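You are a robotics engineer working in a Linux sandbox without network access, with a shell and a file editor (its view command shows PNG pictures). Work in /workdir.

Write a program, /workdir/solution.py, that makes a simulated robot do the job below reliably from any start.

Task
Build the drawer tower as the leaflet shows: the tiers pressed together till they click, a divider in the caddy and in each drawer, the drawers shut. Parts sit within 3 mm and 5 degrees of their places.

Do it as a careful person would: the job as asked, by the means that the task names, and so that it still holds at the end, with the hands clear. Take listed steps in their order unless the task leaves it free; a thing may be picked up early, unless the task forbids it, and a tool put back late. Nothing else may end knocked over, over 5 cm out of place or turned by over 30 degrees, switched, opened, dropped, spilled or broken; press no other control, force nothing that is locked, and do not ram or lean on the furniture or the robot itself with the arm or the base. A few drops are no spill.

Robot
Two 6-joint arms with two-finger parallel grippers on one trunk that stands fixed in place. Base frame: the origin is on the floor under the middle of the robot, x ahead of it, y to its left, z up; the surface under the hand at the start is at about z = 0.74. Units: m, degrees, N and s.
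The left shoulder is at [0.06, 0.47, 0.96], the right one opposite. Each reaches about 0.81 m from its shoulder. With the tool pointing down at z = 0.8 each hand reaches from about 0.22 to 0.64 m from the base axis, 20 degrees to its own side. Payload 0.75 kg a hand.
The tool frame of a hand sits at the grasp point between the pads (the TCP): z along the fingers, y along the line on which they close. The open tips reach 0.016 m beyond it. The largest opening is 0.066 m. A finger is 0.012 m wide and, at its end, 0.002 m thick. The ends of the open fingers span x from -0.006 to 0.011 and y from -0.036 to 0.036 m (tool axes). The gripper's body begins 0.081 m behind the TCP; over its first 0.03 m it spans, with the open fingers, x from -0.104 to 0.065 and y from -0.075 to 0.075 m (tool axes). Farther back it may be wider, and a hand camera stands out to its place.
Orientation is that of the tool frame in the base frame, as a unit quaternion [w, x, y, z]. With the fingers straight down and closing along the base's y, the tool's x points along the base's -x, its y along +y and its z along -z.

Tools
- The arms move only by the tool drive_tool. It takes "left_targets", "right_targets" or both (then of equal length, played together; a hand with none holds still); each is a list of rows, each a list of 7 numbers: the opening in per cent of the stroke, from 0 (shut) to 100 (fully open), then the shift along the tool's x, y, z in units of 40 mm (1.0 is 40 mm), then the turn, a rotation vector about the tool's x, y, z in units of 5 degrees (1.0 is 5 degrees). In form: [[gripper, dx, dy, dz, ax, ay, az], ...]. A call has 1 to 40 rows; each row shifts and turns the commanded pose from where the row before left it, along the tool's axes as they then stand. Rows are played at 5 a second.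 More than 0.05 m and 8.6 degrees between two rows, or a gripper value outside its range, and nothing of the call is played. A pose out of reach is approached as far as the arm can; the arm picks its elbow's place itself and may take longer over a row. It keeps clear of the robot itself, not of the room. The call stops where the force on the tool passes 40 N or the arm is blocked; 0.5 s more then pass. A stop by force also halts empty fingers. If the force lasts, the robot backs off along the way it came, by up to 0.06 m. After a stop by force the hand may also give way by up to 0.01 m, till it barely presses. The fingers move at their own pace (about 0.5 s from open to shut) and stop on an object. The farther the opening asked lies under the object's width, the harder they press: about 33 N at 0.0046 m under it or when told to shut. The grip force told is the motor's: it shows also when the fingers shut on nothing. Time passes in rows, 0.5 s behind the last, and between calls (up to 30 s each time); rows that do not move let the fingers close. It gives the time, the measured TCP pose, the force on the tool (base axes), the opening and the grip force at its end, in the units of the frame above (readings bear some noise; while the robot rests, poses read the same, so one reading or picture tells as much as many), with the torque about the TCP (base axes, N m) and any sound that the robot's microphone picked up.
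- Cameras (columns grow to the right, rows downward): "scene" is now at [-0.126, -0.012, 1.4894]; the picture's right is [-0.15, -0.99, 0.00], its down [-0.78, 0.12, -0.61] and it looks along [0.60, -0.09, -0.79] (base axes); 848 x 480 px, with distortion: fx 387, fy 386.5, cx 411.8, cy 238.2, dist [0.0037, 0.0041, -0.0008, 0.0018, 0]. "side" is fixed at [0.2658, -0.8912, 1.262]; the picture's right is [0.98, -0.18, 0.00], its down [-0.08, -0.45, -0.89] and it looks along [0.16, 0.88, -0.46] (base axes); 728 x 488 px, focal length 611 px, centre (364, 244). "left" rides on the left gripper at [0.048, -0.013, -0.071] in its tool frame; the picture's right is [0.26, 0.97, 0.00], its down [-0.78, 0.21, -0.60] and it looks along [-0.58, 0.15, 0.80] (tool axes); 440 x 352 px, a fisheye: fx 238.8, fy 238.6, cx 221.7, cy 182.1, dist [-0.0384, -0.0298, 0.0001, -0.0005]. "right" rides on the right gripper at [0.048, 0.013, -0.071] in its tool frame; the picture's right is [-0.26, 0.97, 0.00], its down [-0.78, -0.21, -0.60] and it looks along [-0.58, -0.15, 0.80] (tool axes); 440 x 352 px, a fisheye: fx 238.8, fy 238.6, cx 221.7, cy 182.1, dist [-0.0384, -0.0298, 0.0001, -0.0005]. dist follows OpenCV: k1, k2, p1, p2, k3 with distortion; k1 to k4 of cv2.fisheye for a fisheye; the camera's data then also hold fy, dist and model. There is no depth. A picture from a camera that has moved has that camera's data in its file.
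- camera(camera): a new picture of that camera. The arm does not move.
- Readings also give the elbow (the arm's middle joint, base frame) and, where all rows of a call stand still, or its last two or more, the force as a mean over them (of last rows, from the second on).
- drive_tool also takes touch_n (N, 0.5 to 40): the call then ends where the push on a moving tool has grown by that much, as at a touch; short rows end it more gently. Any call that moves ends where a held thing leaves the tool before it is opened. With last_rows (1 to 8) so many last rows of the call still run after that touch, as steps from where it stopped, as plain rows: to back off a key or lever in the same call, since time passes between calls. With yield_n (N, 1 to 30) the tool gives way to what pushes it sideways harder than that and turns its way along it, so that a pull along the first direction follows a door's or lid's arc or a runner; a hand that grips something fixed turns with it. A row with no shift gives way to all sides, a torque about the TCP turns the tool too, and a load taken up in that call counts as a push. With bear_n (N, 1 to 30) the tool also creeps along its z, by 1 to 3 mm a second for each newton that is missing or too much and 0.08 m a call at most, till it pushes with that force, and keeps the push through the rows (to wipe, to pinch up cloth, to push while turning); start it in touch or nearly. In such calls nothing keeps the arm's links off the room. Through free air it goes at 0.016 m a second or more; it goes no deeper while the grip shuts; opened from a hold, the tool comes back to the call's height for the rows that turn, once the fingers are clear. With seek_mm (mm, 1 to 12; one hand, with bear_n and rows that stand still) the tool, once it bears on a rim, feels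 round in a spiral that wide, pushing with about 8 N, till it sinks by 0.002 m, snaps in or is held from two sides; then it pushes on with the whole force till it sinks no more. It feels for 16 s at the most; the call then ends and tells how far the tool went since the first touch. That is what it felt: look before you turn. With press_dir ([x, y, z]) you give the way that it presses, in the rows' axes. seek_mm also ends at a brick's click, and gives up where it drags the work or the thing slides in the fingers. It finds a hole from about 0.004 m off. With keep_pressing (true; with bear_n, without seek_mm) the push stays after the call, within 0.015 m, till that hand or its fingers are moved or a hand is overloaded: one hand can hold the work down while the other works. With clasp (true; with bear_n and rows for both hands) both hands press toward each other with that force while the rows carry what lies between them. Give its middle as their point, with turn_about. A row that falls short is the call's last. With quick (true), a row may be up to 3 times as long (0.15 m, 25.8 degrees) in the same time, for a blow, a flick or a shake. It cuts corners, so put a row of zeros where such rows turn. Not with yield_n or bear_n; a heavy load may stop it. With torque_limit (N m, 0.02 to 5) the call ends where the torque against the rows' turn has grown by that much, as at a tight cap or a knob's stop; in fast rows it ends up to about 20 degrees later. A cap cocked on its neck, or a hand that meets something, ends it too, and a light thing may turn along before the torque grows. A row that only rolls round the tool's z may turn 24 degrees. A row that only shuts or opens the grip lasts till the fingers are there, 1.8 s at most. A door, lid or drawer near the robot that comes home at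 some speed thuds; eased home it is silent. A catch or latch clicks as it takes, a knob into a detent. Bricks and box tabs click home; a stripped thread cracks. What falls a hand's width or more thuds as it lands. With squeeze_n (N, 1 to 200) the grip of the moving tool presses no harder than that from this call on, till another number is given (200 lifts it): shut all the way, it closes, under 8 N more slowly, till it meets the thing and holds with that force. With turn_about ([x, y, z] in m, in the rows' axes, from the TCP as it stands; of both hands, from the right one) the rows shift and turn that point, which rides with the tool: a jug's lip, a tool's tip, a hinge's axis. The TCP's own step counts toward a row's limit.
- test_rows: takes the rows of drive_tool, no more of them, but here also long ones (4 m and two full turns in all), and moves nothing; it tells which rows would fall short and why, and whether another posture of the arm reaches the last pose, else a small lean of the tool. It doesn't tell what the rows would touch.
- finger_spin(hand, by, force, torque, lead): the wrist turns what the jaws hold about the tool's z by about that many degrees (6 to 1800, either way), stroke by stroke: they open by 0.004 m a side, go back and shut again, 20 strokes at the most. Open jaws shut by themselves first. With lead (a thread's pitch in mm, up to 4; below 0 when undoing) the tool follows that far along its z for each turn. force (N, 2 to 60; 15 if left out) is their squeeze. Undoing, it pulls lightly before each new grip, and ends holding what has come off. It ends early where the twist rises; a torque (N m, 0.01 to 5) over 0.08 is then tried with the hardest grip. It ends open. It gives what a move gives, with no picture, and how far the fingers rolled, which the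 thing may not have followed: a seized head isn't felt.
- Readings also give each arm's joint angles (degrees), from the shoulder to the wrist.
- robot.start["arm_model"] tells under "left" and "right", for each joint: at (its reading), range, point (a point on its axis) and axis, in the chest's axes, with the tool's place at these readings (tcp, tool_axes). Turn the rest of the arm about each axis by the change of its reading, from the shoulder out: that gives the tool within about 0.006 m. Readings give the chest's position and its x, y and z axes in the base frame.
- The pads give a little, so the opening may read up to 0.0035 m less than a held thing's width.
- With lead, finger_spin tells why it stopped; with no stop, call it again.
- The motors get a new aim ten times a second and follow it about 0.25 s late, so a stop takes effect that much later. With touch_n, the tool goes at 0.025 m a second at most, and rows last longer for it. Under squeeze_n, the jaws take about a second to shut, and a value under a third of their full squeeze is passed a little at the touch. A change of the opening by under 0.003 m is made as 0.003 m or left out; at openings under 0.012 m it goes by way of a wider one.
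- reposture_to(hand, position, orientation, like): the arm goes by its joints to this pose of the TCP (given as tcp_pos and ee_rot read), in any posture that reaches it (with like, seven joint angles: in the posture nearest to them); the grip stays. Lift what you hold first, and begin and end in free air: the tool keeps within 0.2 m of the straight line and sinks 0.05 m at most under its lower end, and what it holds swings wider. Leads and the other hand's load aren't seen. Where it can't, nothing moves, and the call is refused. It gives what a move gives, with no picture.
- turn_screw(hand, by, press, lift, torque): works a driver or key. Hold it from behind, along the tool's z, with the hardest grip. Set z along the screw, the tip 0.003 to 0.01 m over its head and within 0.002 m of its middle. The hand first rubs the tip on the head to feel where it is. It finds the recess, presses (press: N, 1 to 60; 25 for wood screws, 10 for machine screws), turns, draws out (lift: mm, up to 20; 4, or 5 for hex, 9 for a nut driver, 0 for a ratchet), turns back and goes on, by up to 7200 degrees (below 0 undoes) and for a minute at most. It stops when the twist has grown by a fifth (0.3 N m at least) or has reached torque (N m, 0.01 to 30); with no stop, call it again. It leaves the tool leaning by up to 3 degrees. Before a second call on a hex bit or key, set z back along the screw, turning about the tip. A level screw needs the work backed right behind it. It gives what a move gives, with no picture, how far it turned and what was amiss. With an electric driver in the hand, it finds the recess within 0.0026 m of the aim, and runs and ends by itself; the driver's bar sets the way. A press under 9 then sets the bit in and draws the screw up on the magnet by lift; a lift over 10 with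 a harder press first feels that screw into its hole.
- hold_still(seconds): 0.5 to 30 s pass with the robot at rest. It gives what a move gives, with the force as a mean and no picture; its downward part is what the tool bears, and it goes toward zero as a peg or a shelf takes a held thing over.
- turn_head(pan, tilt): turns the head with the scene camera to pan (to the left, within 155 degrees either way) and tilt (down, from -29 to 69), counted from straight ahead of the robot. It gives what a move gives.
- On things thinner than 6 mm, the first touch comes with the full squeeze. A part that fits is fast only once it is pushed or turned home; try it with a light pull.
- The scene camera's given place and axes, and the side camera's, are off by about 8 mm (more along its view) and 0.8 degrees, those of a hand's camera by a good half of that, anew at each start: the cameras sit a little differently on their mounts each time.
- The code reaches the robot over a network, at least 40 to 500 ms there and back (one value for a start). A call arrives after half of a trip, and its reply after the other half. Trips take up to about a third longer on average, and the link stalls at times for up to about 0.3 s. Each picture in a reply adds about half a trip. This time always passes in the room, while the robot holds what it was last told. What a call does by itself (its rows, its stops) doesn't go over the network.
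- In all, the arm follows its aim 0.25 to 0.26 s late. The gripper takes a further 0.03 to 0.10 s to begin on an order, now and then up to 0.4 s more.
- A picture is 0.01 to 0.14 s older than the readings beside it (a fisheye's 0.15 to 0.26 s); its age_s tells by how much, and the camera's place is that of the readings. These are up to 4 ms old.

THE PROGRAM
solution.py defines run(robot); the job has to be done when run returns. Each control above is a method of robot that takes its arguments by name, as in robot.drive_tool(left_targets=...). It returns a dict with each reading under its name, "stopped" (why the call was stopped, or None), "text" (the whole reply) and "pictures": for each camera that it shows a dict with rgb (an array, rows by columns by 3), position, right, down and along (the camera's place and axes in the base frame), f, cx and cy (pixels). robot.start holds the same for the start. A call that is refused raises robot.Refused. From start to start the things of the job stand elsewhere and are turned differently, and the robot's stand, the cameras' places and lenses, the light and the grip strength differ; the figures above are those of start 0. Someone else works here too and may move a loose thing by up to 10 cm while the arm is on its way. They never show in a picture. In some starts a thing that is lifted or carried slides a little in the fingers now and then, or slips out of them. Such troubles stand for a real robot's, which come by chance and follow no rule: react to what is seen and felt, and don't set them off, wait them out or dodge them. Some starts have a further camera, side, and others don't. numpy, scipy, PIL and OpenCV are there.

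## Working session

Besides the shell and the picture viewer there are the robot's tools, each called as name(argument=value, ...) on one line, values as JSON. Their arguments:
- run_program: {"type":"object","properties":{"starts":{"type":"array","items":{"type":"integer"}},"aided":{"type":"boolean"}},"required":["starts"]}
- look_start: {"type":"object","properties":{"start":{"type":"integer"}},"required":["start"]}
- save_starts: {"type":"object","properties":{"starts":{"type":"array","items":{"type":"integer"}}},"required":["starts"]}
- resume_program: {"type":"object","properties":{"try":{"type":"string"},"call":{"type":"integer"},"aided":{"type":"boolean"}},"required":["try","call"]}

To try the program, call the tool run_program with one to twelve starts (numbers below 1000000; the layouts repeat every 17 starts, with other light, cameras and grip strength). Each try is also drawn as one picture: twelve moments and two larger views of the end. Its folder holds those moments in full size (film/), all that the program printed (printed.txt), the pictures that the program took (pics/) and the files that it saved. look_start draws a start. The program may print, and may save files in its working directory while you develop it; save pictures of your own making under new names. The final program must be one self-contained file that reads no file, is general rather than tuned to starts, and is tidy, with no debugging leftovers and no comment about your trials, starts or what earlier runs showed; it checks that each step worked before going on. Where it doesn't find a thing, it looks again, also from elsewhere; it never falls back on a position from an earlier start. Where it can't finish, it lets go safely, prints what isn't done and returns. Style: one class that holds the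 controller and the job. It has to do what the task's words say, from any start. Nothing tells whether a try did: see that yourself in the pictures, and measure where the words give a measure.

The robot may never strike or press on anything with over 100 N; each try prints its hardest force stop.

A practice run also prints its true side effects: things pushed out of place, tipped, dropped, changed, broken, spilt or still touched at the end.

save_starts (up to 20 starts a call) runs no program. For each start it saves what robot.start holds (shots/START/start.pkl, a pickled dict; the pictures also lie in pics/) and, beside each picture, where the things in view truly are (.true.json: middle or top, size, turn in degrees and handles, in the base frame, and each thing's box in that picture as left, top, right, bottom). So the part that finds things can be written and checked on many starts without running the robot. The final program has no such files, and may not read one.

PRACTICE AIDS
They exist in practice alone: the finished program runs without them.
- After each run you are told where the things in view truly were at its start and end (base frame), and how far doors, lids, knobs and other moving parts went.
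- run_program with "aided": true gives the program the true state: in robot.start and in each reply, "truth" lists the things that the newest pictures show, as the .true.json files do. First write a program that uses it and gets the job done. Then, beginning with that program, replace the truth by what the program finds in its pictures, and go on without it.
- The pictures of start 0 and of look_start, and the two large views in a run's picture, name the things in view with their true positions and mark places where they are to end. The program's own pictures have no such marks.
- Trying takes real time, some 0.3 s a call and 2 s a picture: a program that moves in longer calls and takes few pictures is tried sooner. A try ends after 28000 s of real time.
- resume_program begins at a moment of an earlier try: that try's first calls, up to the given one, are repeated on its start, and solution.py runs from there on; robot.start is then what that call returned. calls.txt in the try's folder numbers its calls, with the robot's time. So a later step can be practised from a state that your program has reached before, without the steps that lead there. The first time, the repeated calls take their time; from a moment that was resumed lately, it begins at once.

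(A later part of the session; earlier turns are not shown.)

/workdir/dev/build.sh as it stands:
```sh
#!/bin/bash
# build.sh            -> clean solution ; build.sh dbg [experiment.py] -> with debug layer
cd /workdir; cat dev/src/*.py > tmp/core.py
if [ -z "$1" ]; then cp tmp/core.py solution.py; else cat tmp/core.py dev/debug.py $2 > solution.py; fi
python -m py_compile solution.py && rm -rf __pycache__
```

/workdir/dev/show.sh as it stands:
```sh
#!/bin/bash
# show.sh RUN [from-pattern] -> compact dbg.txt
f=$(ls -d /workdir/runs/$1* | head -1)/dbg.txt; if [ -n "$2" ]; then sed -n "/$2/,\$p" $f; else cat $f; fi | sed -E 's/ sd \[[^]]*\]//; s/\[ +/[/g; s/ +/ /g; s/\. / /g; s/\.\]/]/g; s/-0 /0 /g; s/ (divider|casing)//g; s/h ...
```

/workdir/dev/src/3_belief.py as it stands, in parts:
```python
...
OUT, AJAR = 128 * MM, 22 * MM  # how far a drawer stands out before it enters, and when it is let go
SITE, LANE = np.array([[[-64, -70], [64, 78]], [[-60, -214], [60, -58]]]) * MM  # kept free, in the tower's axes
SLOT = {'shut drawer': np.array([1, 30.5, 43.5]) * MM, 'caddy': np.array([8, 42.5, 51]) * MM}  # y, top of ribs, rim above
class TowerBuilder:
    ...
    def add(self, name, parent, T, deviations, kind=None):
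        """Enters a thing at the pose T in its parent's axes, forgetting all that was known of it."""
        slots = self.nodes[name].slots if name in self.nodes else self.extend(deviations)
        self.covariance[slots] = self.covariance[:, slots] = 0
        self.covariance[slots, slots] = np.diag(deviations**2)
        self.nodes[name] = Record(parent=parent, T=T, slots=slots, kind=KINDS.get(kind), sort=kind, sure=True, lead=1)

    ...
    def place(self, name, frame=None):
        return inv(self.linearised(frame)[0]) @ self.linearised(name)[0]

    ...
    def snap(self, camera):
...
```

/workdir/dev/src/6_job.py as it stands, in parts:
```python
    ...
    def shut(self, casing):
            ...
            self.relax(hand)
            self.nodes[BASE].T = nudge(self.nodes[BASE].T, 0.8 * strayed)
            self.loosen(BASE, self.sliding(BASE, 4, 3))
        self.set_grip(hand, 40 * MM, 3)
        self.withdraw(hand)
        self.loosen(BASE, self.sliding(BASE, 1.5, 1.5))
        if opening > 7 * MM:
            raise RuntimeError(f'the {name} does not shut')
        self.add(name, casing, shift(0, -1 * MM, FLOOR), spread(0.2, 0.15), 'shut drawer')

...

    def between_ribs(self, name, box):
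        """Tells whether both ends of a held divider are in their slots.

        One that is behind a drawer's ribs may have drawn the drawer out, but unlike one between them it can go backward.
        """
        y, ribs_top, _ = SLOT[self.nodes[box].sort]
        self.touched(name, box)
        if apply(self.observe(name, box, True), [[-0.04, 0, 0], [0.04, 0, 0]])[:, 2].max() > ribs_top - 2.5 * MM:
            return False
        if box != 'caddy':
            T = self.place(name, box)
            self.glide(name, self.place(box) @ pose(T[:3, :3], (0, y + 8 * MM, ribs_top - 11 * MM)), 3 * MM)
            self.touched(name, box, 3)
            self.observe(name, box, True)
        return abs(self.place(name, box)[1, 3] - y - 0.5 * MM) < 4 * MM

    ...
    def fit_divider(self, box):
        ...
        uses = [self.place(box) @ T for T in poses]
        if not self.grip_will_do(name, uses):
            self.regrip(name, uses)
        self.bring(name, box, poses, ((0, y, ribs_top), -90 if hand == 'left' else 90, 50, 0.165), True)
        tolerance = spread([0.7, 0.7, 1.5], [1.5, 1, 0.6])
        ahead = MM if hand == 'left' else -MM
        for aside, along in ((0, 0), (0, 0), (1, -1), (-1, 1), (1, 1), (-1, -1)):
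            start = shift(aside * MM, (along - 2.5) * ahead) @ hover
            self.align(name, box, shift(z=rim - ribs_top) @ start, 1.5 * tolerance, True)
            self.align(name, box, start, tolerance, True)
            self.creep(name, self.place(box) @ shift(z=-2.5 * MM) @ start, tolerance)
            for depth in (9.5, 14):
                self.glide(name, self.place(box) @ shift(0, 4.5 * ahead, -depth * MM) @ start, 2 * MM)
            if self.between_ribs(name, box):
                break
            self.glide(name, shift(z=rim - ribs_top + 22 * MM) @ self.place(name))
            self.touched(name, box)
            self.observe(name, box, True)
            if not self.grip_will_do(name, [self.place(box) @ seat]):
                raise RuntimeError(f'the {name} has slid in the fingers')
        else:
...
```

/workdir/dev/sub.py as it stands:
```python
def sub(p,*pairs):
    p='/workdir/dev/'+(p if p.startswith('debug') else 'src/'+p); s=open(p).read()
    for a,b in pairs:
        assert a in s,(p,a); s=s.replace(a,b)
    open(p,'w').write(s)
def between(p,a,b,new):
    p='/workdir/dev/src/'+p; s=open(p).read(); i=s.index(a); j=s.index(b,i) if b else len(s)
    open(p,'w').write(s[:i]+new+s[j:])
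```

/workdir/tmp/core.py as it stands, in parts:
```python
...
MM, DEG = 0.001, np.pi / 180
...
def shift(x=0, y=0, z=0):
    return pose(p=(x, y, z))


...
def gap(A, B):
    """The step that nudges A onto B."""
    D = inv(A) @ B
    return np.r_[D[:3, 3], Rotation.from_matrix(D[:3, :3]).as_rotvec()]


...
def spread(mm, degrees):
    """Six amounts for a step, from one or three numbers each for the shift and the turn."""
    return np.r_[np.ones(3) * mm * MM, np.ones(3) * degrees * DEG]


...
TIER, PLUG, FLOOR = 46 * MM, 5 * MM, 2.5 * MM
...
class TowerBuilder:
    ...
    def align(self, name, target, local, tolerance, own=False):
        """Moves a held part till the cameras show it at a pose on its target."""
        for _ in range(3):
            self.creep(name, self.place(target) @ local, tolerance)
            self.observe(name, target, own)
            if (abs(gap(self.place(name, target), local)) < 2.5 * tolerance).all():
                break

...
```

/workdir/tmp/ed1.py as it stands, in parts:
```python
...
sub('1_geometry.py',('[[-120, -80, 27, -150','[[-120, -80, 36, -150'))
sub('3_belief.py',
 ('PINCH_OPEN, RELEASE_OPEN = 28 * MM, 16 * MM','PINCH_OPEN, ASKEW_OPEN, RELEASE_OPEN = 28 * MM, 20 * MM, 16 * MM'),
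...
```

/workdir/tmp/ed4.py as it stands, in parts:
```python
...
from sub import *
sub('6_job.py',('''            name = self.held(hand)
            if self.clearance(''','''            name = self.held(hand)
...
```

```bash
cd /workdir && cat > tmp/e.py <<'EOF'
import sys; sys.path.insert(0,'dev')
from sub import *
sub('3_belief.py',('''SITE, LANE =''','''SHUT = shift(0, -1 * MM, FLOOR)  # a shut drawer's pose in its casing
SITE, LANE ='''))
sub('6_job.py',('''self.add(name, casing, shift(0, -1 * MM, FLOOR), spread(0.2, 0.15), 'shut drawer')''','''self.add(name, casing, SHUT, spread(0.2, 0.15), 'shut drawer')'''),
('''    def between_ribs(self''','''    def follow_drawer(self, pic, name):
        """Takes it in if a picture from above shows that a shut drawer has come out again."""
        self.nodes[name].T = SHUT
        fit = self.fit(pic, [name], np.diag(spread([0, 10, 0], 0)**2), shift(y=-6 * MM))
        out = -gap(self.place(name, pic.camera), fit.T)[1] if fit and fit.score > 0.6 else 0
        if out > 3.5 * MM:
            self.nodes[name].T = shift(y=-out) @ SHUT

    def between_ribs(self'''),
('''        if box != 'caddy':
            T = self.place(name, box)
''','''        if box != 'caddy':
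            self.nodes[box].T = SHUT
            T = self.place(name, box)
'''),
('''1.5 * tolerance, True)
            self.align(name, box, start, tolerance, True)
''','''1.5 * tolerance, True)
            if box != 'caddy':
                self.follow_drawer(self.snap(hand), box)
            self.align(name, box, start, tolerance, True)
'''))
EOF
python tmp/e.py; W=140 dev/show.sh 046_start122 "== add_tier \['pink" | sed '/== add_drawer/q' | grep -E 'rel|Troub|left pink|release|press' | cut -c1-140; echo; W=140 dev/show.sh 046_start124 "== add_tier \['caddy" | sed '/== add_div/q' | tail -14; for s in 121 128; do  W=140 dev/show.sh 046_start$s | grep -B4 -m2 'Trouble: the [dtc]'; done
```

```text
 c198 p54 f149 left pink: ok 0.68/138 0.68/138 s4 [0.9 -5.2 0.6 -1.1 0.9 -0.4] T [1.1 8.8 4 ] 0.4 2.6/2
> c198 rel [-4.1 -3.3 80.4 -1.6 2.1 -0.4] off [1.8 -4.8 3.4]
 c203 p55 f151 left pink: ok 0.70/137 0.69/135 s9 [0.1 1.5 -2 0 -0.5 -0.3] T [1.9 6.8 1 ] 1.0 1.4/1
> c203 rel [-3.3 -2.2 72.5 -1.1 0.9 0.2] off [1 -2.9 0.5]
 c206 p56 f153 left pink: ok 0.69/132 0.69/132 s3 [0.2 -0.5 -0.2 -0.2 -0.2 -0.1] T [1.5 7.3 2.1] 0.9 2.1/2
> c206 rel [-3.9 -5 64.5 -2 0.9 0.1] off [1.4 -3.3 1.5]
- c211 release ['pink', 'white']
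 c214 p57 f155 left pink: ok 0.70/119 0.70/118 s4 [1.4 3.9 2.2 -0.5 3 0.5] T [2.2 6.2 0.2] 0.3 3.0/3
Trouble: the pink sits on the rim of the white.
 c241 p66 f180 left pink: ok 0.69/102 0.69/103 s2 [0 -2.5 -1.4 -0.5 -0.9 -0.5] T [2.1 6.1 3 ] 0.6 1.5/1
> c241 rel [-4.2 0.2 80 -1.3 0.6 -0.2] off [1.1 -1.3 2 ]
 c244 p67 f182 left pink: ok 0.71/102 0.71/96 s5 [1.3 0.1 0.1 0.1 -0.8 -0.1] T [1.7 6.7 2.6] -0.2 1.3/2
> c244 rel [-3.8 -5.3 73.5 -1.2 0.5 0 ] off [1.4 -1.8 1.5]
 c247 p68 f184 left pink: ok 0.71/91 0.70/93 s0 [-0.5 -0.5 0.7 -0.1 0 0.1] T [2.1 6.2 2.8] -0.2 3.0/4
> c247 rel [-4.6 -5.3 68.8 -2.4 1.8 -0.1] off [1 -1.4 1.8]
- c254 release ['pink', 'white']
 c257 p69 f186 left pink: ok 0.72/107 0.73/108 s10 [0.4 2.2 5 -2.9 3.3 0 ] T [2.5 4.7 1.3] -0.1 4.4/5
Trouble: the pink sits on the rim of the white.
 c284 p78 f211 left pink: ok 0.70/132 0.69/134 s5 [-0.9 1.9 -1.9 1.2 0.2 -0.3] T [2.8 2.9 0.9] 0.7 1.6/2
> c284 rel [-5.9 1.5 76.9 0.3 1.6 -0.2] off [0.7 2.3 -0.1]
 c286 p79 f213 left pink: ok 0.64/140 0.63/141 s1 [0.3 -0.2 0.2 0 -0.1 0 ] T [3.5 3.2 0.6] 0.7 2.3/3
> c286 rel [-4.8 -5.5 74.5 -1.4 1.8 -0.2] off [0 1.9 -0.5]
 c289 p80 f215 left pink: ok 0.72/120 0.71/120 s2 [-0.7 0 -0.7 0 0.1 -0.2] T [3.6 4.2 1.9] 0.2 2.9/3
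> c289 rel [-4 -3.7 65.8 -1.8 2.2 0.3] off [-0.1 0.9 0.8]
- c295 release ['pink', 'white']
 c298 p81 f217 left pink: ok 0.73/106 s1 [3.2 3.4 0.4 0.2 -0.1 -0.3] T [3.4 3.9 0.5] 0.7 0.2/0
- c298 press ['pink']
>>> press 19.364673331423194 [-4.8, -9.5, 21.7] [-0.77 0.76 -0.04 -1.12 -0.04 0.18]

 c654 p159 f376 left caddy: ok 0.76/100 s0 [0.2 0.9 -1.7 0.4 0.4 -0.1] T [-0.4 -7.2 -0.2] -0.3 2.5/2
> c654 rel [-4.3 0.3 73 -0.1 1.9 0 ] off [-0.1 -1.2 0.9]
- c654 align ['caddy', 'teal']
 c658 p160 f377 left caddy: ok 0.75/101 s1 [0.2 0.4 -0.1 0.2 0.1 0 ] T [0.3 -7.5 0 ] -0.1 2.6/2
> c658 rel [-3.9 -3.8 74.2 -0.7 1.6 0.2] off [-0.7 -0.9 1.2]
- c658 align ['caddy', 'teal']
 c665 p161 f378 left caddy: ok 0.76/111 s1 [0 0.4 -0.4 0.2 0.1 0 ] T [0.2 -7.8 -0.2] -0.1 2.8/3
> c665 rel [-3.8 -4.5 67.9 -0.8 1.8 0.2] off [-0.6 -0.6 1 ]
- c673 release ['caddy', 'teal']
 c676 p162 f379 left caddy: ok 0.79/92 s1 [1.2 2 1.4 1.1 0.1 -0.2] T [0.2 -6.9 -0.1] -0.5 0.3/0
- c676 press ['caddy']
 !! 687 ['heard: snap']
>>> press 20.0 [9.1, 15.4, 25.3] [0.76 0.33 0.95 0.71 0.2 -0.16]
== add_divider ['caddy']: call 689 t 1357.9
- c253 release ['teal', 'board']
 c257 p61 f163 right teal: ok 0.86/119 s0 [1 0.1 0.1 -0.1 0 0.1] T [3.2 2.2 -0.8] 0.7 0.0/0
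- c257 pick ['drawer 2']
 c259 p62 f164 left drawer 2: NO 0.20/101 0.27/114 s0 [0 0 0 0 0 0] T [66 33.2 -0.3] 1.5 0.3/0
Trouble: the drawer 2 is not where it should be.
--
 c429 p100 f261 left teal: ok 0.70/123 0.70/123 s1 [0.1 -1.1 0 -0.1 -0.1 0.1] T [1.7 4.5 2.4] -0.3 3.6/4
> c429 rel [-3.2 -4.3 67.9 -2.3 2.5 0.1] off [1 -2.9 2.9]
- c438 release ['teal', 'pink']
 c441 p101 f263 left teal: ok 0.73/98 s3 [-0.6 1.4 2.5 0.4 2.5 -0.3] T [3 2.7 -0.5] -0.6 2.5/3
Trouble: the teal sits on the rim of the pink.
 c520 p129 f326 left caddy: ok 0.83/107 s1 [-0.1 0.3 -0.7 0 0 0.1] T [-0.7 3.2 0.4] 1.7 2.8/3
> c520 rel [-4.1 -4 66.8 -2.1 1.8 0 ] off [-0.7 -0.3 0.7]
- c526 release ['caddy', 'teal']
 c529 p130 f327 left caddy: ok 0.85/102 s19 [1.2 4.8 3.8 -4.7 6.3 -0.2] T [-0.5 2.5 -1.4] 1.3 7.8/9
Trouble: the caddy sits on the rim of the teal.
```

```bash
cd /workdir && W=140 dev/show.sh 046_start124 | grep -B6 -A4 'does not click'; dev/build.sh dbg
```

```text
 c608 p151 f361 left caddy: ok 0.81/92 s1 [-0.6 -0.4 0.1 -0.1 0.1 0 ] T [0.9 -5 -6.2] -0.2 3.3/3
> c608 rel [-4.1 -4.5 67.1 -2.7 1.5 0.1] off [-1.6 -7.8 -5 ]
- c614 release ['caddy', 'teal']
 c617 p152 f362 left caddy: ok 0.85/87 s1 [2.4 1.8 -1.7 -0.2 -0.2 0.3] T [1.4 -4.2 -6.7] -0.9 0.6/0
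- c617 press ['caddy']
>>> press 20.803002220536758 [9.3, 17.4, 32.2] [-1.33 -0.55 -5.46 0.97 -0.83 -0.56]
Trouble: the caddy does not click.
== get_clear: call 631 t 1249.1
 c633 p153 f363 scene caddy: ok 0.76/42 s18 [0 3.2 0.9 0.3 0 -0.1] T [1.6 -6.1 -6 ] -1.0 0.3/0
- c633 find ['white']
- c633 inspect ['white']
```

run_program(starts=[136,138,140,142,147,137,146,149,150,151,143,148], aided=true)

```text
start 136: the program ran to its end; ended at 1325 s after 643 calls; force stops 0; side effects: none; picture: runs/048_start136/film.png
truly, at the start (base frame, m): small cream drawer middle [0.388, 0.112, 0.773], turned 83.0 degrees; low purple divider middle [0.501, 0.124, 0.767], turned -102.0 degrees; small cream drawer middle [0.435, 0.315, 0.773], turned 81.0 degrees; low purple divider middle [0.548, 0.114, 0.767], turned -102.0 degrees; small cream drawer middle [0.578, 0.276, 0.773], turned 172.0 degrees; low purple divider middle [0.595, 0.104, 0.767], turned -102.0 degrees; tall yellow divider middle [0.486, -0.19, 0.776], turned -102.0 degrees; pink casing middle [0.319, -0.362, 0.778], turned -40.0 degrees; teal casing middle [0.36, -0.165, 0.778], turned 60.0 degrees; white brush caddy middle [0.483, -0.411, 0.786], turned -19.0 degrees; white casing middle [0.474, -0.029, 0.778], turned -102.0 degrees; grey work board middle [0.43, -0.02, 0.752], turned -102.0 degrees
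truly, at the end (base frame, m): small cream drawer middle [0.344, -0.015, 0.781], turned 176.0 degrees; low purple divider middle [0.343, -0.028, 0.778], turned -4.0 degrees; small cream drawer middle [0.344, -0.015, 0.827], turned 177.0 degrees; low purple divider middle [0.344, -0.028, 0.825], turned -3.0 degrees; small cream drawer middle [0.344, -0.015, 0.873], turned 177.0 degrees; low purple divider middle [0.343, -0.028, 0.871], turned -3.0 degrees; tall yellow divider middle [0.343, -0.036, 0.922], turned 177.0 degrees; pink casing middle [0.343, -0.028, 0.825], turned 177.0 degrees; teal casing middle [0.343, -0.028, 0.871], turned 177.0 degrees; white brush caddy middle [0.343, -0.028, 0.925], turned 177.0 degrees

start 138: the program ran to its end; ended at 1460 s after 752 calls; force stops 0; side effects: none; picture: runs/048_start138/film.png
truly, at the start (base frame, m): small cream drawer middle [0.378, 0.095, 0.773], turned -124.0 degrees; low purple divider middle [0.536, 0.103, 0.767], turned -104.0 degrees; small cream drawer middle [0.465, 0.338, 0.773], turned 25.0 degrees; low purple divider middle [0.582, 0.092, 0.767], turned -104.0 degrees; small cream drawer middle [0.613, 0.228, 0.773], turned -102.0 degrees; low purple divider middle [0.629, 0.08, 0.767], turned -104.0 degrees; tall yellow divider middle [0.51, -0.21, 0.776], turned -104.0 degrees; pink casing middle [0.286, -0.363, 0.778], turned -122.0 degrees; teal casing middle [0.326, -0.151, 0.778], turned 170.0 degrees; white brush caddy middle [0.5, -0.425, 0.786], turned -144.0 degrees; grey work board middle [0.46, -0.038, 0.752], turned -104.0 degrees; white casing middle [0.504, -0.049, 0.778], turned -104.0 degrees
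truly, at the end (base frame, m): small cream drawer middle [0.382, -0.019, 0.781], turned 177.0 degrees; low purple divider middle [0.381, -0.033, 0.778], turned -3.0 degrees; small cream drawer middle [0.382, -0.019, 0.873], turned 177.0 degrees; low purple divider middle [0.381, -0.033, 0.825], turned -3.0 degrees; small cream drawer middle [0.382, -0.019, 0.827], turned 177.0 degrees; low purple divider middle [0.382, -0.033, 0.871], turned -3.0 degrees; tall yellow divider middle [0.381, -0.04, 0.922], turned 177.0 degrees; pink casing middle [0.381, -0.032, 0.825], turned 177.0 degrees; teal casing middle [0.381, -0.032, 0.871], turned 177.0 degrees; white brush caddy middle [0.381, -0.032, 0.925], turned 177.0 degrees
83 Trouble: the drawer 2 is not where it should be.

start 140: the program ran to its end; ended at 1699 s after 860 calls; force stops 0; side effects: none; picture: runs/048_start140/film.png
truly, at the start (base frame, m): small cream drawer middle [0.43, 0.183, 0.773], turned -89.0 degrees; low purple divider middle [0.553, 0.169, 0.767], turned -92.0 degrees; small cream drawer middle [0.426, 0.363, 0.773], turned 139.0 degrees; low purple divider middle [0.601, 0.167, 0.767], turned -92.0 degrees; small cream drawer middle [0.591, 0.404, 0.77], turned -169.0 degrees; low purple divider middle [0.649, 0.165, 0.767], turned -92.0 degrees; tall yellow divider middle [0.59, -0.143, 0.776], turned -92.0 degrees; pink casing middle [0.383, -0.271, 0.778], turned -178.0 degrees; teal casing middle [0.405, -0.03, 0.778], turned -69.0 degrees; white brush caddy middle [0.582, -0.322, 0.786], turned -144.0 degrees; grey work board middle [0.507, 0.016, 0.752], turned -92.0 degrees; white casing middle [0.552, 0.014, 0.778], turned -92.0 degrees
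truly, at the end (base frame, m): small cream drawer middle [0.41, -0.018, 0.781], turned 178.0 degrees; low purple divider middle [0.41, -0.031, 0.778], turned 178.0 degrees; small cream drawer middle [0.409, -0.018, 0.827], turned 178.0 degrees; low purple divider middle [0.409, -0.031, 0.825], turned -2.0 degrees; small cream drawer middle [0.409, -0.018, 0.873], turned 178.0 degrees; low purple divider middle [0.408, -0.031, 0.871], turned -2.0 degrees; tall yellow divider middle [0.408, -0.038, 0.922], turned 178.0 degrees; pink casing middle [0.409, -0.031, 0.825], turned 178.0 degrees; teal casing middle [0.409, -0.031, 0.871], turned 178.0 degrees; white brush caddy middle [0.409, -0.031, 0.925], turned 178.0 degrees
214 Trouble: the purple divider 1 has slid in the fingers.
349 Trouble: the pink casing sits on the rim of the white casing.
536 Trouble: the teal casing sits on the rim of the pink casing.

start 142: the program ran to its end; ended at 1173 s after 650 calls; force stops 0; side effects: none; picture: runs/048_start142/film.png
truly, at the start (base frame, m): small cream drawer middle [0.389, 0.204, 0.773], turned -90.0 degrees; low purple divider middle [0.512, 0.188, 0.767], turned -93.0 degrees; small cream drawer middle [0.371, 0.428, 0.771], turned -122.0 degrees; low purple divider middle [0.56, 0.185, 0.767], turned -93.0 degrees; small cream drawer middle [0.555, 0.34, 0.773], turned 29.0 degrees; low purple divider middle [0.608, 0.182, 0.767], turned -93.0 degrees; tall yellow divider middle [0.544, -0.125, 0.776], turned -93.0 degrees; pink casing middle [0.472, -0.352, 0.776], turned 15.0 degrees; teal casing middle [0.37, -0.103, 0.778], turned 4.0 degrees; white brush caddy middle [0.632, -0.316, 0.783], turned 138.0 degrees;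 grey work board middle [0.463, 0.035, 0.752], turned -93.0 degrees; white casing middle [0.508, 0.033, 0.778], turned -93.0 degrees
truly, at the end (base frame, m): small cream drawer middle [0.367, -0.017, 0.781], turned 180.0 degrees; low purple divider middle [0.368, -0.03, 0.778], turned 0.0 degrees; small cream drawer middle [0.366, -0.017, 0.873], turned 179.0 degrees; low purple divider middle [0.366, -0.031, 0.825], turned 0.0 degrees; small cream drawer middle [0.366, -0.017, 0.827], turned 180.0 degrees; low purple divider middle [0.366, -0.03, 0.871], turned 0.0 degrees; tall yellow divider middle [0.366, -0.038, 0.922], turned 179.0 degrees; pink casing middle [0.367, -0.03, 0.825], turned 179.0 degrees; teal casing middle [0.367, -0.03, 0.871], turned 179.0 degrees; white brush caddy middle [0.367, -0.03, 0.925], turned 179.0 degrees
66 Trouble: the white casing has slipped out of the fingers.

start 147: the program ran to its end; ended at 1311 s after 685 calls; force stops 0; side effects: none; picture: runs/048_start147/film.png
truly, at the start (base frame, m): small cream drawer middle [0.415, 0.148, 0.773], turned 171.0 degrees; low purple divider middle [0.564, 0.112, 0.767], turned -102.0 degrees; small cream drawer middle [0.484, 0.336, 0.773], turned -157.0 degrees; low purple divider middle [0.611, 0.102, 0.767], turned -102.0 degrees; small cream drawer middle [0.616, 0.248, 0.773], turned -14.0 degrees; low purple divider middle [0.658, 0.092, 0.767], turned -102.0 degrees; tall yellow divider middle [0.549, -0.202, 0.776], turned -102.0 degrees; pink casing middle [0.385, -0.339, 0.778], turned 107.0 degrees; teal casing middle [0.396, -0.095, 0.778], turned 159.0 degrees; white brush caddy middle [0.543, -0.416, 0.786], turned -103.0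 degrees; grey work board middle [0.493, -0.032, 0.752], turned -102.0 degrees; white casing middle [0.537, -0.041, 0.778], turned -102.0 degrees
truly, at the end (base frame, m): small cream drawer middle [0.392, -0.022, 0.781], turned 177.0 degrees; low purple divider middle [0.392, -0.036, 0.778], turned -3.0 degrees; small cream drawer middle [0.392, -0.022, 0.873], turned 178.0 degrees; low purple divider middle [0.393, -0.036, 0.825], turned -3.0 degrees; small cream drawer middle [0.393, -0.022, 0.827], turned 177.0 degrees; low purple divider middle [0.391, -0.035, 0.871], turned -3.0 degrees; tall yellow divider middle [0.391, -0.043, 0.922], turned 177.0 degrees; pink casing middle [0.392, -0.035, 0.825], turned 177.0 degrees; teal casing middle [0.392, -0.035, 0.871], turned 177.0 degrees; white brush caddy middle [0.392, -0.035, 0.925], turned 177.0 degrees

start 137: the program ran to its end; ended at 1590 s after 819 calls; force stops 0; side effects: none; picture: runs/048_start137/film.png
truly, at the start (base frame, m): small cream drawer middle [0.367, 0.158, 0.773], turned 152.0 degrees; low purple divider middle [0.518, 0.12, 0.767], turned -100.0 degrees; small cream drawer middle [0.428, 0.347, 0.773], turned 65.0 degrees; low purple divider middle [0.565, 0.111, 0.767], turned -100.0 degrees; small cream drawer middle [0.592, 0.277, 0.773], turned 61.0 degrees; low purple divider middle [0.612, 0.103, 0.767], turned -100.0 degrees; tall yellow divider middle [0.512, -0.194, 0.776], turned -100.0 degrees; pink casing middle [0.318, -0.393, 0.776], turned -155.0 degrees; teal casing middle [0.338, -0.044, 0.778], turned -107.0 degrees; white brush caddy middle [0.513, -0.393, 0.786], turned 35.0 degrees; grey work board middle [0.451, -0.026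, 0.752], turned -100.0 degrees; white casing middle [0.495, -0.034, 0.778], turned -100.0 degrees
truly, at the end (base frame, m): small cream drawer middle [0.374, -0.027, 0.781], turned 179.0 degrees; low purple divider middle [0.373, -0.04, 0.778], turned -1.0 degrees; small cream drawer middle [0.374, -0.027, 0.873], turned 179.0 degrees; low purple divider middle [0.374, -0.04, 0.825], turned -1.0 degrees; small cream drawer middle [0.374, -0.027, 0.827], turned 179.0 degrees; low purple divider middle [0.373, -0.04, 0.871], turned -1.0 degrees; tall yellow divider middle [0.374, -0.047, 0.922], turned 179.0 degrees; pink casing middle [0.374, -0.04, 0.825], turned 179.0 degrees; teal casing middle [0.374, -0.04, 0.871], turned 179.0 degrees; white brush caddy middle [0.374, -0.04, 0.925], turned 179.0 degrees
33 Trouble: the teal casing is not where it should be.
249 Trouble: the pink casing sits on the rim of the white casing.
481 Trouble: the teal casing sits on the rim of the pink casing.

start 146: the program ran to its end; ended at 1255 s after 701 calls; force stops 0; side effects: none; picture: runs/048_start146/film.png
truly, at the start (base frame, m): small cream drawer middle [0.392, 0.094, 0.773], turned -146.0 degrees; low purple divider middle [0.535, 0.18, 0.767], turned -90.0 degrees; small cream drawer middle [0.441, 0.34, 0.773], turned -45.0 degrees; low purple divider middle [0.583, 0.18, 0.767], turned -90.0 degrees; small cream drawer middle [0.601, 0.415, 0.769], turned 93.0 degrees; low purple divider middle [0.631, 0.18, 0.767], turned -90.0 degrees; tall yellow divider middle [0.585, -0.13, 0.776], turned -90.0 degrees; pink casing middle [0.402, -0.366, 0.775], turned -111.0 degrees; teal casing middle [0.394, -0.091, 0.778], turned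 71.0 degrees; white brush caddy middle [0.603, -0.358, 0.785], turned 15.0 degrees; grey work board middle [0.495, 0.025, 0.752], turned -90.0 degrees; white casing middle [0.54, 0.025, 0.778], turned -90.0 degrees
truly, at the end (base frame, m): small cream drawer middle [0.393, -0.013, 0.781], turned -178.0 degrees; low purple divider middle [0.392, -0.027, 0.778], turned 2.0 degrees; small cream drawer middle [0.392, -0.013, 0.827], turned -178.0 degrees; low purple divider middle [0.392, -0.027, 0.825], turned 2.0 degrees; small cream drawer middle [0.392, -0.013, 0.873], turned -178.0 degrees; low purple divider middle [0.393, -0.026, 0.871], turned 2.0 degrees; tall yellow divider middle [0.393, -0.034, 0.922], turned -178.0 degrees; pink casing middle [0.393, -0.026, 0.825], turned -178.0 degrees; teal casing middle [0.393, -0.026, 0.871], turned -178.0 degrees; white brush caddy middle [0.393, -0.026, 0.925], turned -178.0 degrees

start 149: the program ran to its end; ended at 1410 s after 747 calls; force stops 1, the hardest at 40 N; side effects: none; picture: runs/048_start149/film.png
truly, at the start (base frame, m): small cream drawer middle [0.368, 0.151, 0.773], turned 58.0 degrees; low purple divider middle [0.5, 0.137, 0.767], turned -99.0 degrees; small cream drawer middle [0.393, 0.303, 0.773], turned 106.0 degrees; low purple divider middle [0.548, 0.13, 0.767], turned -99.0 degrees; small cream drawer middle [0.573, 0.29, 0.773], turned 37.0 degrees; low purple divider middle [0.595, 0.122, 0.767], turned -99.0 degrees; tall yellow divider middle [0.501, -0.177, 0.776], turned -99.0 degrees; pink casing middle [0.298, -0.359, 0.778], turned 86.0 degrees; teal casing middle [0.371, -0.197, 0.778], turned -23.0 degrees; white brush caddy middle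 [0.536, -0.397, 0.786], turned 22.0 degrees; grey work board middle [0.437, -0.01, 0.752], turned -99.0 degrees; white casing middle [0.481, -0.017, 0.778], turned -99.0 degrees
truly, at the end (base frame, m): small cream drawer middle [0.335, -0.018, 0.781], turned -179.0 degrees; low purple divider middle [0.335, -0.032, 0.778], turned 1.0 degrees; small cream drawer middle [0.335, -0.018, 0.827], turned -179.0 degrees; low purple divider middle [0.336, -0.032, 0.825], turned 1.0 degrees; small cream drawer middle [0.336, -0.018, 0.873], turned -179.0 degrees; low purple divider middle [0.337, -0.032, 0.871], turned 1.0 degrees; tall yellow divider middle [0.337, -0.039, 0.922], turned -179.0 degrees; pink casing middle [0.336, -0.031, 0.825], turned -179.0 degrees; teal casing middle [0.336, -0.031, 0.871], turned -179.0 degrees; white brush caddy middle [0.336, -0.031, 0.925], turned -179.0 degrees
58 Trouble: the drawer 3 is not where it should be.
212 Trouble: the pink casing sits on the rim of the white casing.
405 Trouble: the teal casing sits on the rim of the pink casing.
596 Trouble: the left arm stopped: stopped in row 2 (left hand): the force on the tool passed its limit at 40 N (t

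start 150: the program ran to its end; ended at 1441 s after 656 calls; force stops 0; side effects: none; picture: runs/048_start150/film.png
truly, at the start (base frame, m): small cream drawer middle [0.345, 0.104, 0.773], turned -175.0 degrees; low purple divider middle [0.491, 0.121, 0.767], turned -98.0 degrees; small cream drawer middle [0.443, 0.285, 0.773], turned -147.0 degrees; low purple divider middle [0.539, 0.114, 0.767], turned -98.0 degrees; small cream drawer middle [0.6, 0.233, 0.773], turned -112.0 degrees; low purple divider middle [0.586, 0.108, 0.767], turned -98.0 degrees; tall yellow divider middle [0.499, -0.193, 0.776], turned -98.0 degrees; pink casing middle [0.338, -0.323, 0.778], turned -78.0 degrees; teal casing middle [0.323, -0.067, 0.778], turned 176.0 degrees; white brush caddy middle [0.498, -0.389, 0.786], turned -46.0 degrees; white casing middle [0.475, -0.033, 0.778], turned -98.0 degrees; grey work board middle [0.43, -0.027, 0.752], turned -98.0 degrees
truly, at the end (base frame, m): small cream drawer middle [0.338, -0.021, 0.781], turned 178.0 degrees; low purple divider middle [0.338, -0.034, 0.778], turned -2.0 degrees; small cream drawer middle [0.338, -0.021, 0.827], turned 178.0 degrees; low purple divider middle [0.338, -0.034, 0.825], turned -2.0 degrees; small cream drawer middle [0.337, -0.021, 0.873], turned 178.0 degrees; low purple divider middle [0.336, -0.034, 0.871], turned -2.0 degrees; tall yellow divider middle [0.338, -0.041, 0.922], turned 178.0 degrees; pink casing middle [0.338, -0.034, 0.825], turned 178.0 degrees; teal casing middle [0.338, -0.034, 0.871], turned 178.0 degrees; white brush caddy middle [0.338, -0.034, 0.925], turned 178.0 degrees

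start 151: the program ran to its end; ended at 1582 s after 762 calls; force stops 0; side effects: none; picture: runs/048_start151/film.png
truly, at the start (base frame, m): small cream drawer middle [0.367, 0.123, 0.773], turned -48.0 degrees; low purple divider middle [0.535, 0.169, 0.767], turned -100.0 degrees; small cream drawer middle [0.413, 0.334, 0.773], turned 75.0 degrees; low purple divider middle [0.582, 0.161, 0.767], turned -100.0 degrees; small cream drawer middle [0.585, 0.359, 0.773], turned 43.0 degrees; low purple divider middle [0.63, 0.153, 0.767], turned -100.0 degrees; tall yellow divider middle [0.531, -0.145, 0.776], turned -100.0 degrees; pink casing middle [0.333, -0.346, 0.775], turned -96.0 degrees; teal casing middle [0.355, -0.115, 0.778], turned 86.0 degrees; white brush caddy middle [0.6, -0.303, 0.784], turned 57.0 degrees; grey work board middle [0.469, 0.023, 0.752], turned -100.0 degrees; white casing middle [0.513, 0.015, 0.778], turned -100.0 degrees
truly, at the end (base frame, m): small cream drawer middle [0.353, -0.045, 0.781], turned 180.0 degrees; low purple divider middle [0.354, -0.058, 0.778], turned 0.0 degrees; small cream drawer middle [0.353, -0.045, 0.827], turned 180.0 degrees; low purple divider middle [0.354, -0.058, 0.825], turned 0.0 degrees; small cream drawer middle [0.354, -0.045, 0.873], turned 180.0 degrees; low purple divider middle [0.354, -0.058, 0.871], turned 0.0 degrees; tall yellow divider middle [0.353, -0.065, 0.922], turned 180.0 degrees; pink casing middle [0.353, -0.058, 0.825], turned 180.0 degrees; teal casing middle [0.353, -0.058, 0.871], turned 180.0 degrees; white brush caddy middle [0.353, -0.058, 0.925], turned 180.0 degrees
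254 Trouble: the drawer 2 is not where it should be.

start 143: the program ran to its end; ended at 1166 s after 627 calls; force stops 0; side effects: none; picture: runs/048_start143/film.png
truly, at the start (base frame, m): small cream drawer middle [0.344, 0.114, 0.773], turned -52.0 degrees; low purple divider middle [0.487, 0.178, 0.767], turned -89.0 degrees; small cream drawer middle [0.316, 0.382, 0.773], turned 15.0 degrees; low purple divider middle [0.535, 0.179, 0.767], turned -89.0 degrees; small cream drawer middle [0.518, 0.413, 0.77], turned -84.0 degrees; low purple divider middle [0.583, 0.18, 0.767], turned -89.0 degrees; tall yellow divider middle [0.542, -0.131, 0.776], turned -89.0 degrees; pink casing middle [0.399, -0.286, 0.778], turned -152.0 degrees; teal casing middle [0.415, -0.125, 0.778], turned 152.0 degrees; white brush caddy middle [0.591, -0.342, 0.786], turned 63.0 degrees; grey work board middle [0.45, 0.022, 0.752], turned -89.0 degrees; white casing middle [0.495, 0.023, 0.778], turned -89.0 degrees
truly, at the end (base frame, m): small cream drawer middle [0.373, -0.028, 0.781], turned -171.0 degrees; low purple divider middle [0.375, -0.04, 0.778], turned 9.0 degrees; small cream drawer middle [0.371, -0.028, 0.827], turned -171.0 degrees; low purple divider middle [0.373, -0.041, 0.825], turned 9.0 degrees; small cream drawer middle [0.371, -0.028, 0.873], turned -171.0 degrees; low purple divider middle [0.374, -0.04, 0.871], turned 9.0 degrees; tall yellow divider middle [0.375, -0.048, 0.922], turned -170.0 degrees; pink casing middle [0.374, -0.04, 0.825], turned -171.0 degrees; teal casing middle [0.374, -0.04, 0.871], turned -171.0 degrees; white brush caddy middle [0.374, -0.04, 0.925], turned -171.0 degrees

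start 148: the program ran to its end; ended at 1262 s after 658 calls; force stops 0; side effects: none; picture: runs/048_start148/film.png
truly, at the start (base frame, m): small cream drawer middle [0.404, 0.088, 0.773], turned 56.0 degrees; low purple divider middle [0.558, 0.138, 0.767], turned -97.0 degrees; small cream drawer middle [0.439, 0.363, 0.773], turned -150.0 degrees; low purple divider middle [0.606, 0.132, 0.767], turned -97.0 degrees; small cream drawer middle [0.623, 0.354, 0.772], turned 149.0 degrees; low purple divider middle [0.654, 0.126, 0.767], turned -97.0 degrees; tall yellow divider middle [0.569, -0.176, 0.776], turned -97.0 degrees; pink casing middle [0.34, -0.379, 0.776], turned 20.0 degrees; teal casing middle [0.473, -0.217, 0.778], turned -178.0 degrees; white brush caddy middle [0.636, -0.334, 0.785], turned 106.0 degrees; grey work board middle [0.499, -0.011, 0.752], turned -97.0 degrees; white casing middle [0.544, -0.017, 0.778], turned -97.0 degrees
truly, at the end (base frame, m): small cream drawer middle [0.393, -0.063, 0.781], turned 179.0 degrees; small cream drawer middle [0.393, -0.063, 0.827], turned 179.0 degrees; low purple divider middle [0.394, -0.076, 0.825], turned -1.0 degrees; small cream drawer middle [0.393, -0.063, 0.873], turned 179.0 degrees; low purple divider middle [0.394, -0.077, 0.871], turned -1.0 degrees; tall yellow divider middle [0.392, -0.084, 0.922], turned 179.0 degrees; pink casing middle [0.393, -0.076, 0.825], turned 179.0 degrees; teal casing middle [0.393, -0.076, 0.871], turned 179.0 degrees; white brush caddy middle [0.393, -0.076, 0.925], turned 179.0 degrees
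```

```bash
cd /workdir; python dev/verdict.py 048
```

```text
048_start136 10 parts; worst 1.0 mm (purple) yaw 1.0 tilt 0 troubles 0 snaps 3 pops 0 thuds 0 
048_start137 10 parts; worst 1.1 mm (purple) yaw 0.0 tilt 0 troubles 3 snaps 3 pops 0 thuds 0 
048_start138 10 parts; worst 1.4 mm (purple) yaw 0.0 tilt 0 troubles 1 snaps 3 pops 0 thuds 0 
048_start140 10 parts; worst 1.2 mm (yellow) yaw 0.0 tilt 0 troubles 3 snaps 3 pops 0 thuds 0 
048_start142 10 parts; worst 1.4 mm (purple) yaw 1.0 tilt 0 troubles 1 snaps 3 pops 0 thuds 0 
048_start143 10 parts; worst 1.4 mm (purple) yaw 1.0 tilt 0 troubles 0 snaps 3 pops 0 thuds 0 
048_start146 10 parts; worst 1.5 mm (purple) yaw 0.0 tilt 0 troubles 0 snaps 3 pops 0 thuds 0 
048_start147 10 parts; worst 1.4 mm (purple) yaw 1.0 tilt 0 troubles 0 snaps 3 pops 0 thuds 0 
048_start148 9 parts; worst 1.4 mm (purple) yaw 0.0 tilt 0 troubles 0 snaps 3 pops 0 thuds 0 
048_start149 10 parts; worst 1.5 mm (purple) yaw 0.0 tilt 0 troubles 4 snaps 3 pops 0 thuds 0 
048_start150 10 parts; worst 2.0 mm (purple) yaw 0.0 tilt 0 troubles 0 snaps 3 pops 0 thuds 0 
048_start151 10 parts; worst 1.1 mm (purple) yaw 0.0 tilt 0 troubles 1 snaps 3 pops 0 thuds 0 
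```

```bash
cd /workdir && wc -l dev/src/*.py && grep -n ">>>\|surprise" dev/src/*.py dev/debug.py && cat dev/build.sh
```

```text
   258 dev/src/1_geometry.py
   291 dev/src/2_vision.py
   390 dev/src/3_belief.py
   265 dev/src/4_motion.py
   344 dev/src/5_handling.py
   434 dev/src/6_job.py
  1982 total
dev/src/3_belief.py:238:        def surprise():
dev/src/3_belief.py:242:        self.surprise = surprise()
dev/src/3_belief.py:243:        if strayed or (stray is not None and held and surprise() > 25):
dev/src/3_belief.py:245:        trust = min(1, 20 / (surprise() + 1e-9))**2
dev/src/5_handling.py:137:            print('>>> slide', gap(goal, self.place(hand)) / spread(1, 1), felt, self.arms[hand].opening)
dev/src/6_job.py:305:        print('>>> press', asked, felt, gap(tool, self.place(hand)) / spread(1, 1))
dev/src/6_job.py:363:        print('>>> ajar', out)
dev/debug.py:49:        s.surprise = 0; ok = super().measure(pic, name, *a, **k)
dev/debug.py:51:              f's{s.surprise:.0f}', show6(gap(before, s.place(name, pic.camera))), 'sd', show6(sd), s.truth_error(name))
#!/bin/bash
# build.sh            -> clean solution ; build.sh dbg [experiment.py] -> with debug layer
cd /workdir; cat dev/src/*.py > tmp/core.py
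if [ -z "$1" ]; then cp tmp/core.py solution.py; else cat tmp/core.py dev/debug.py $2 > solution.py; fi
python -m py_compile solution.py && rm -rf __pycache__
```

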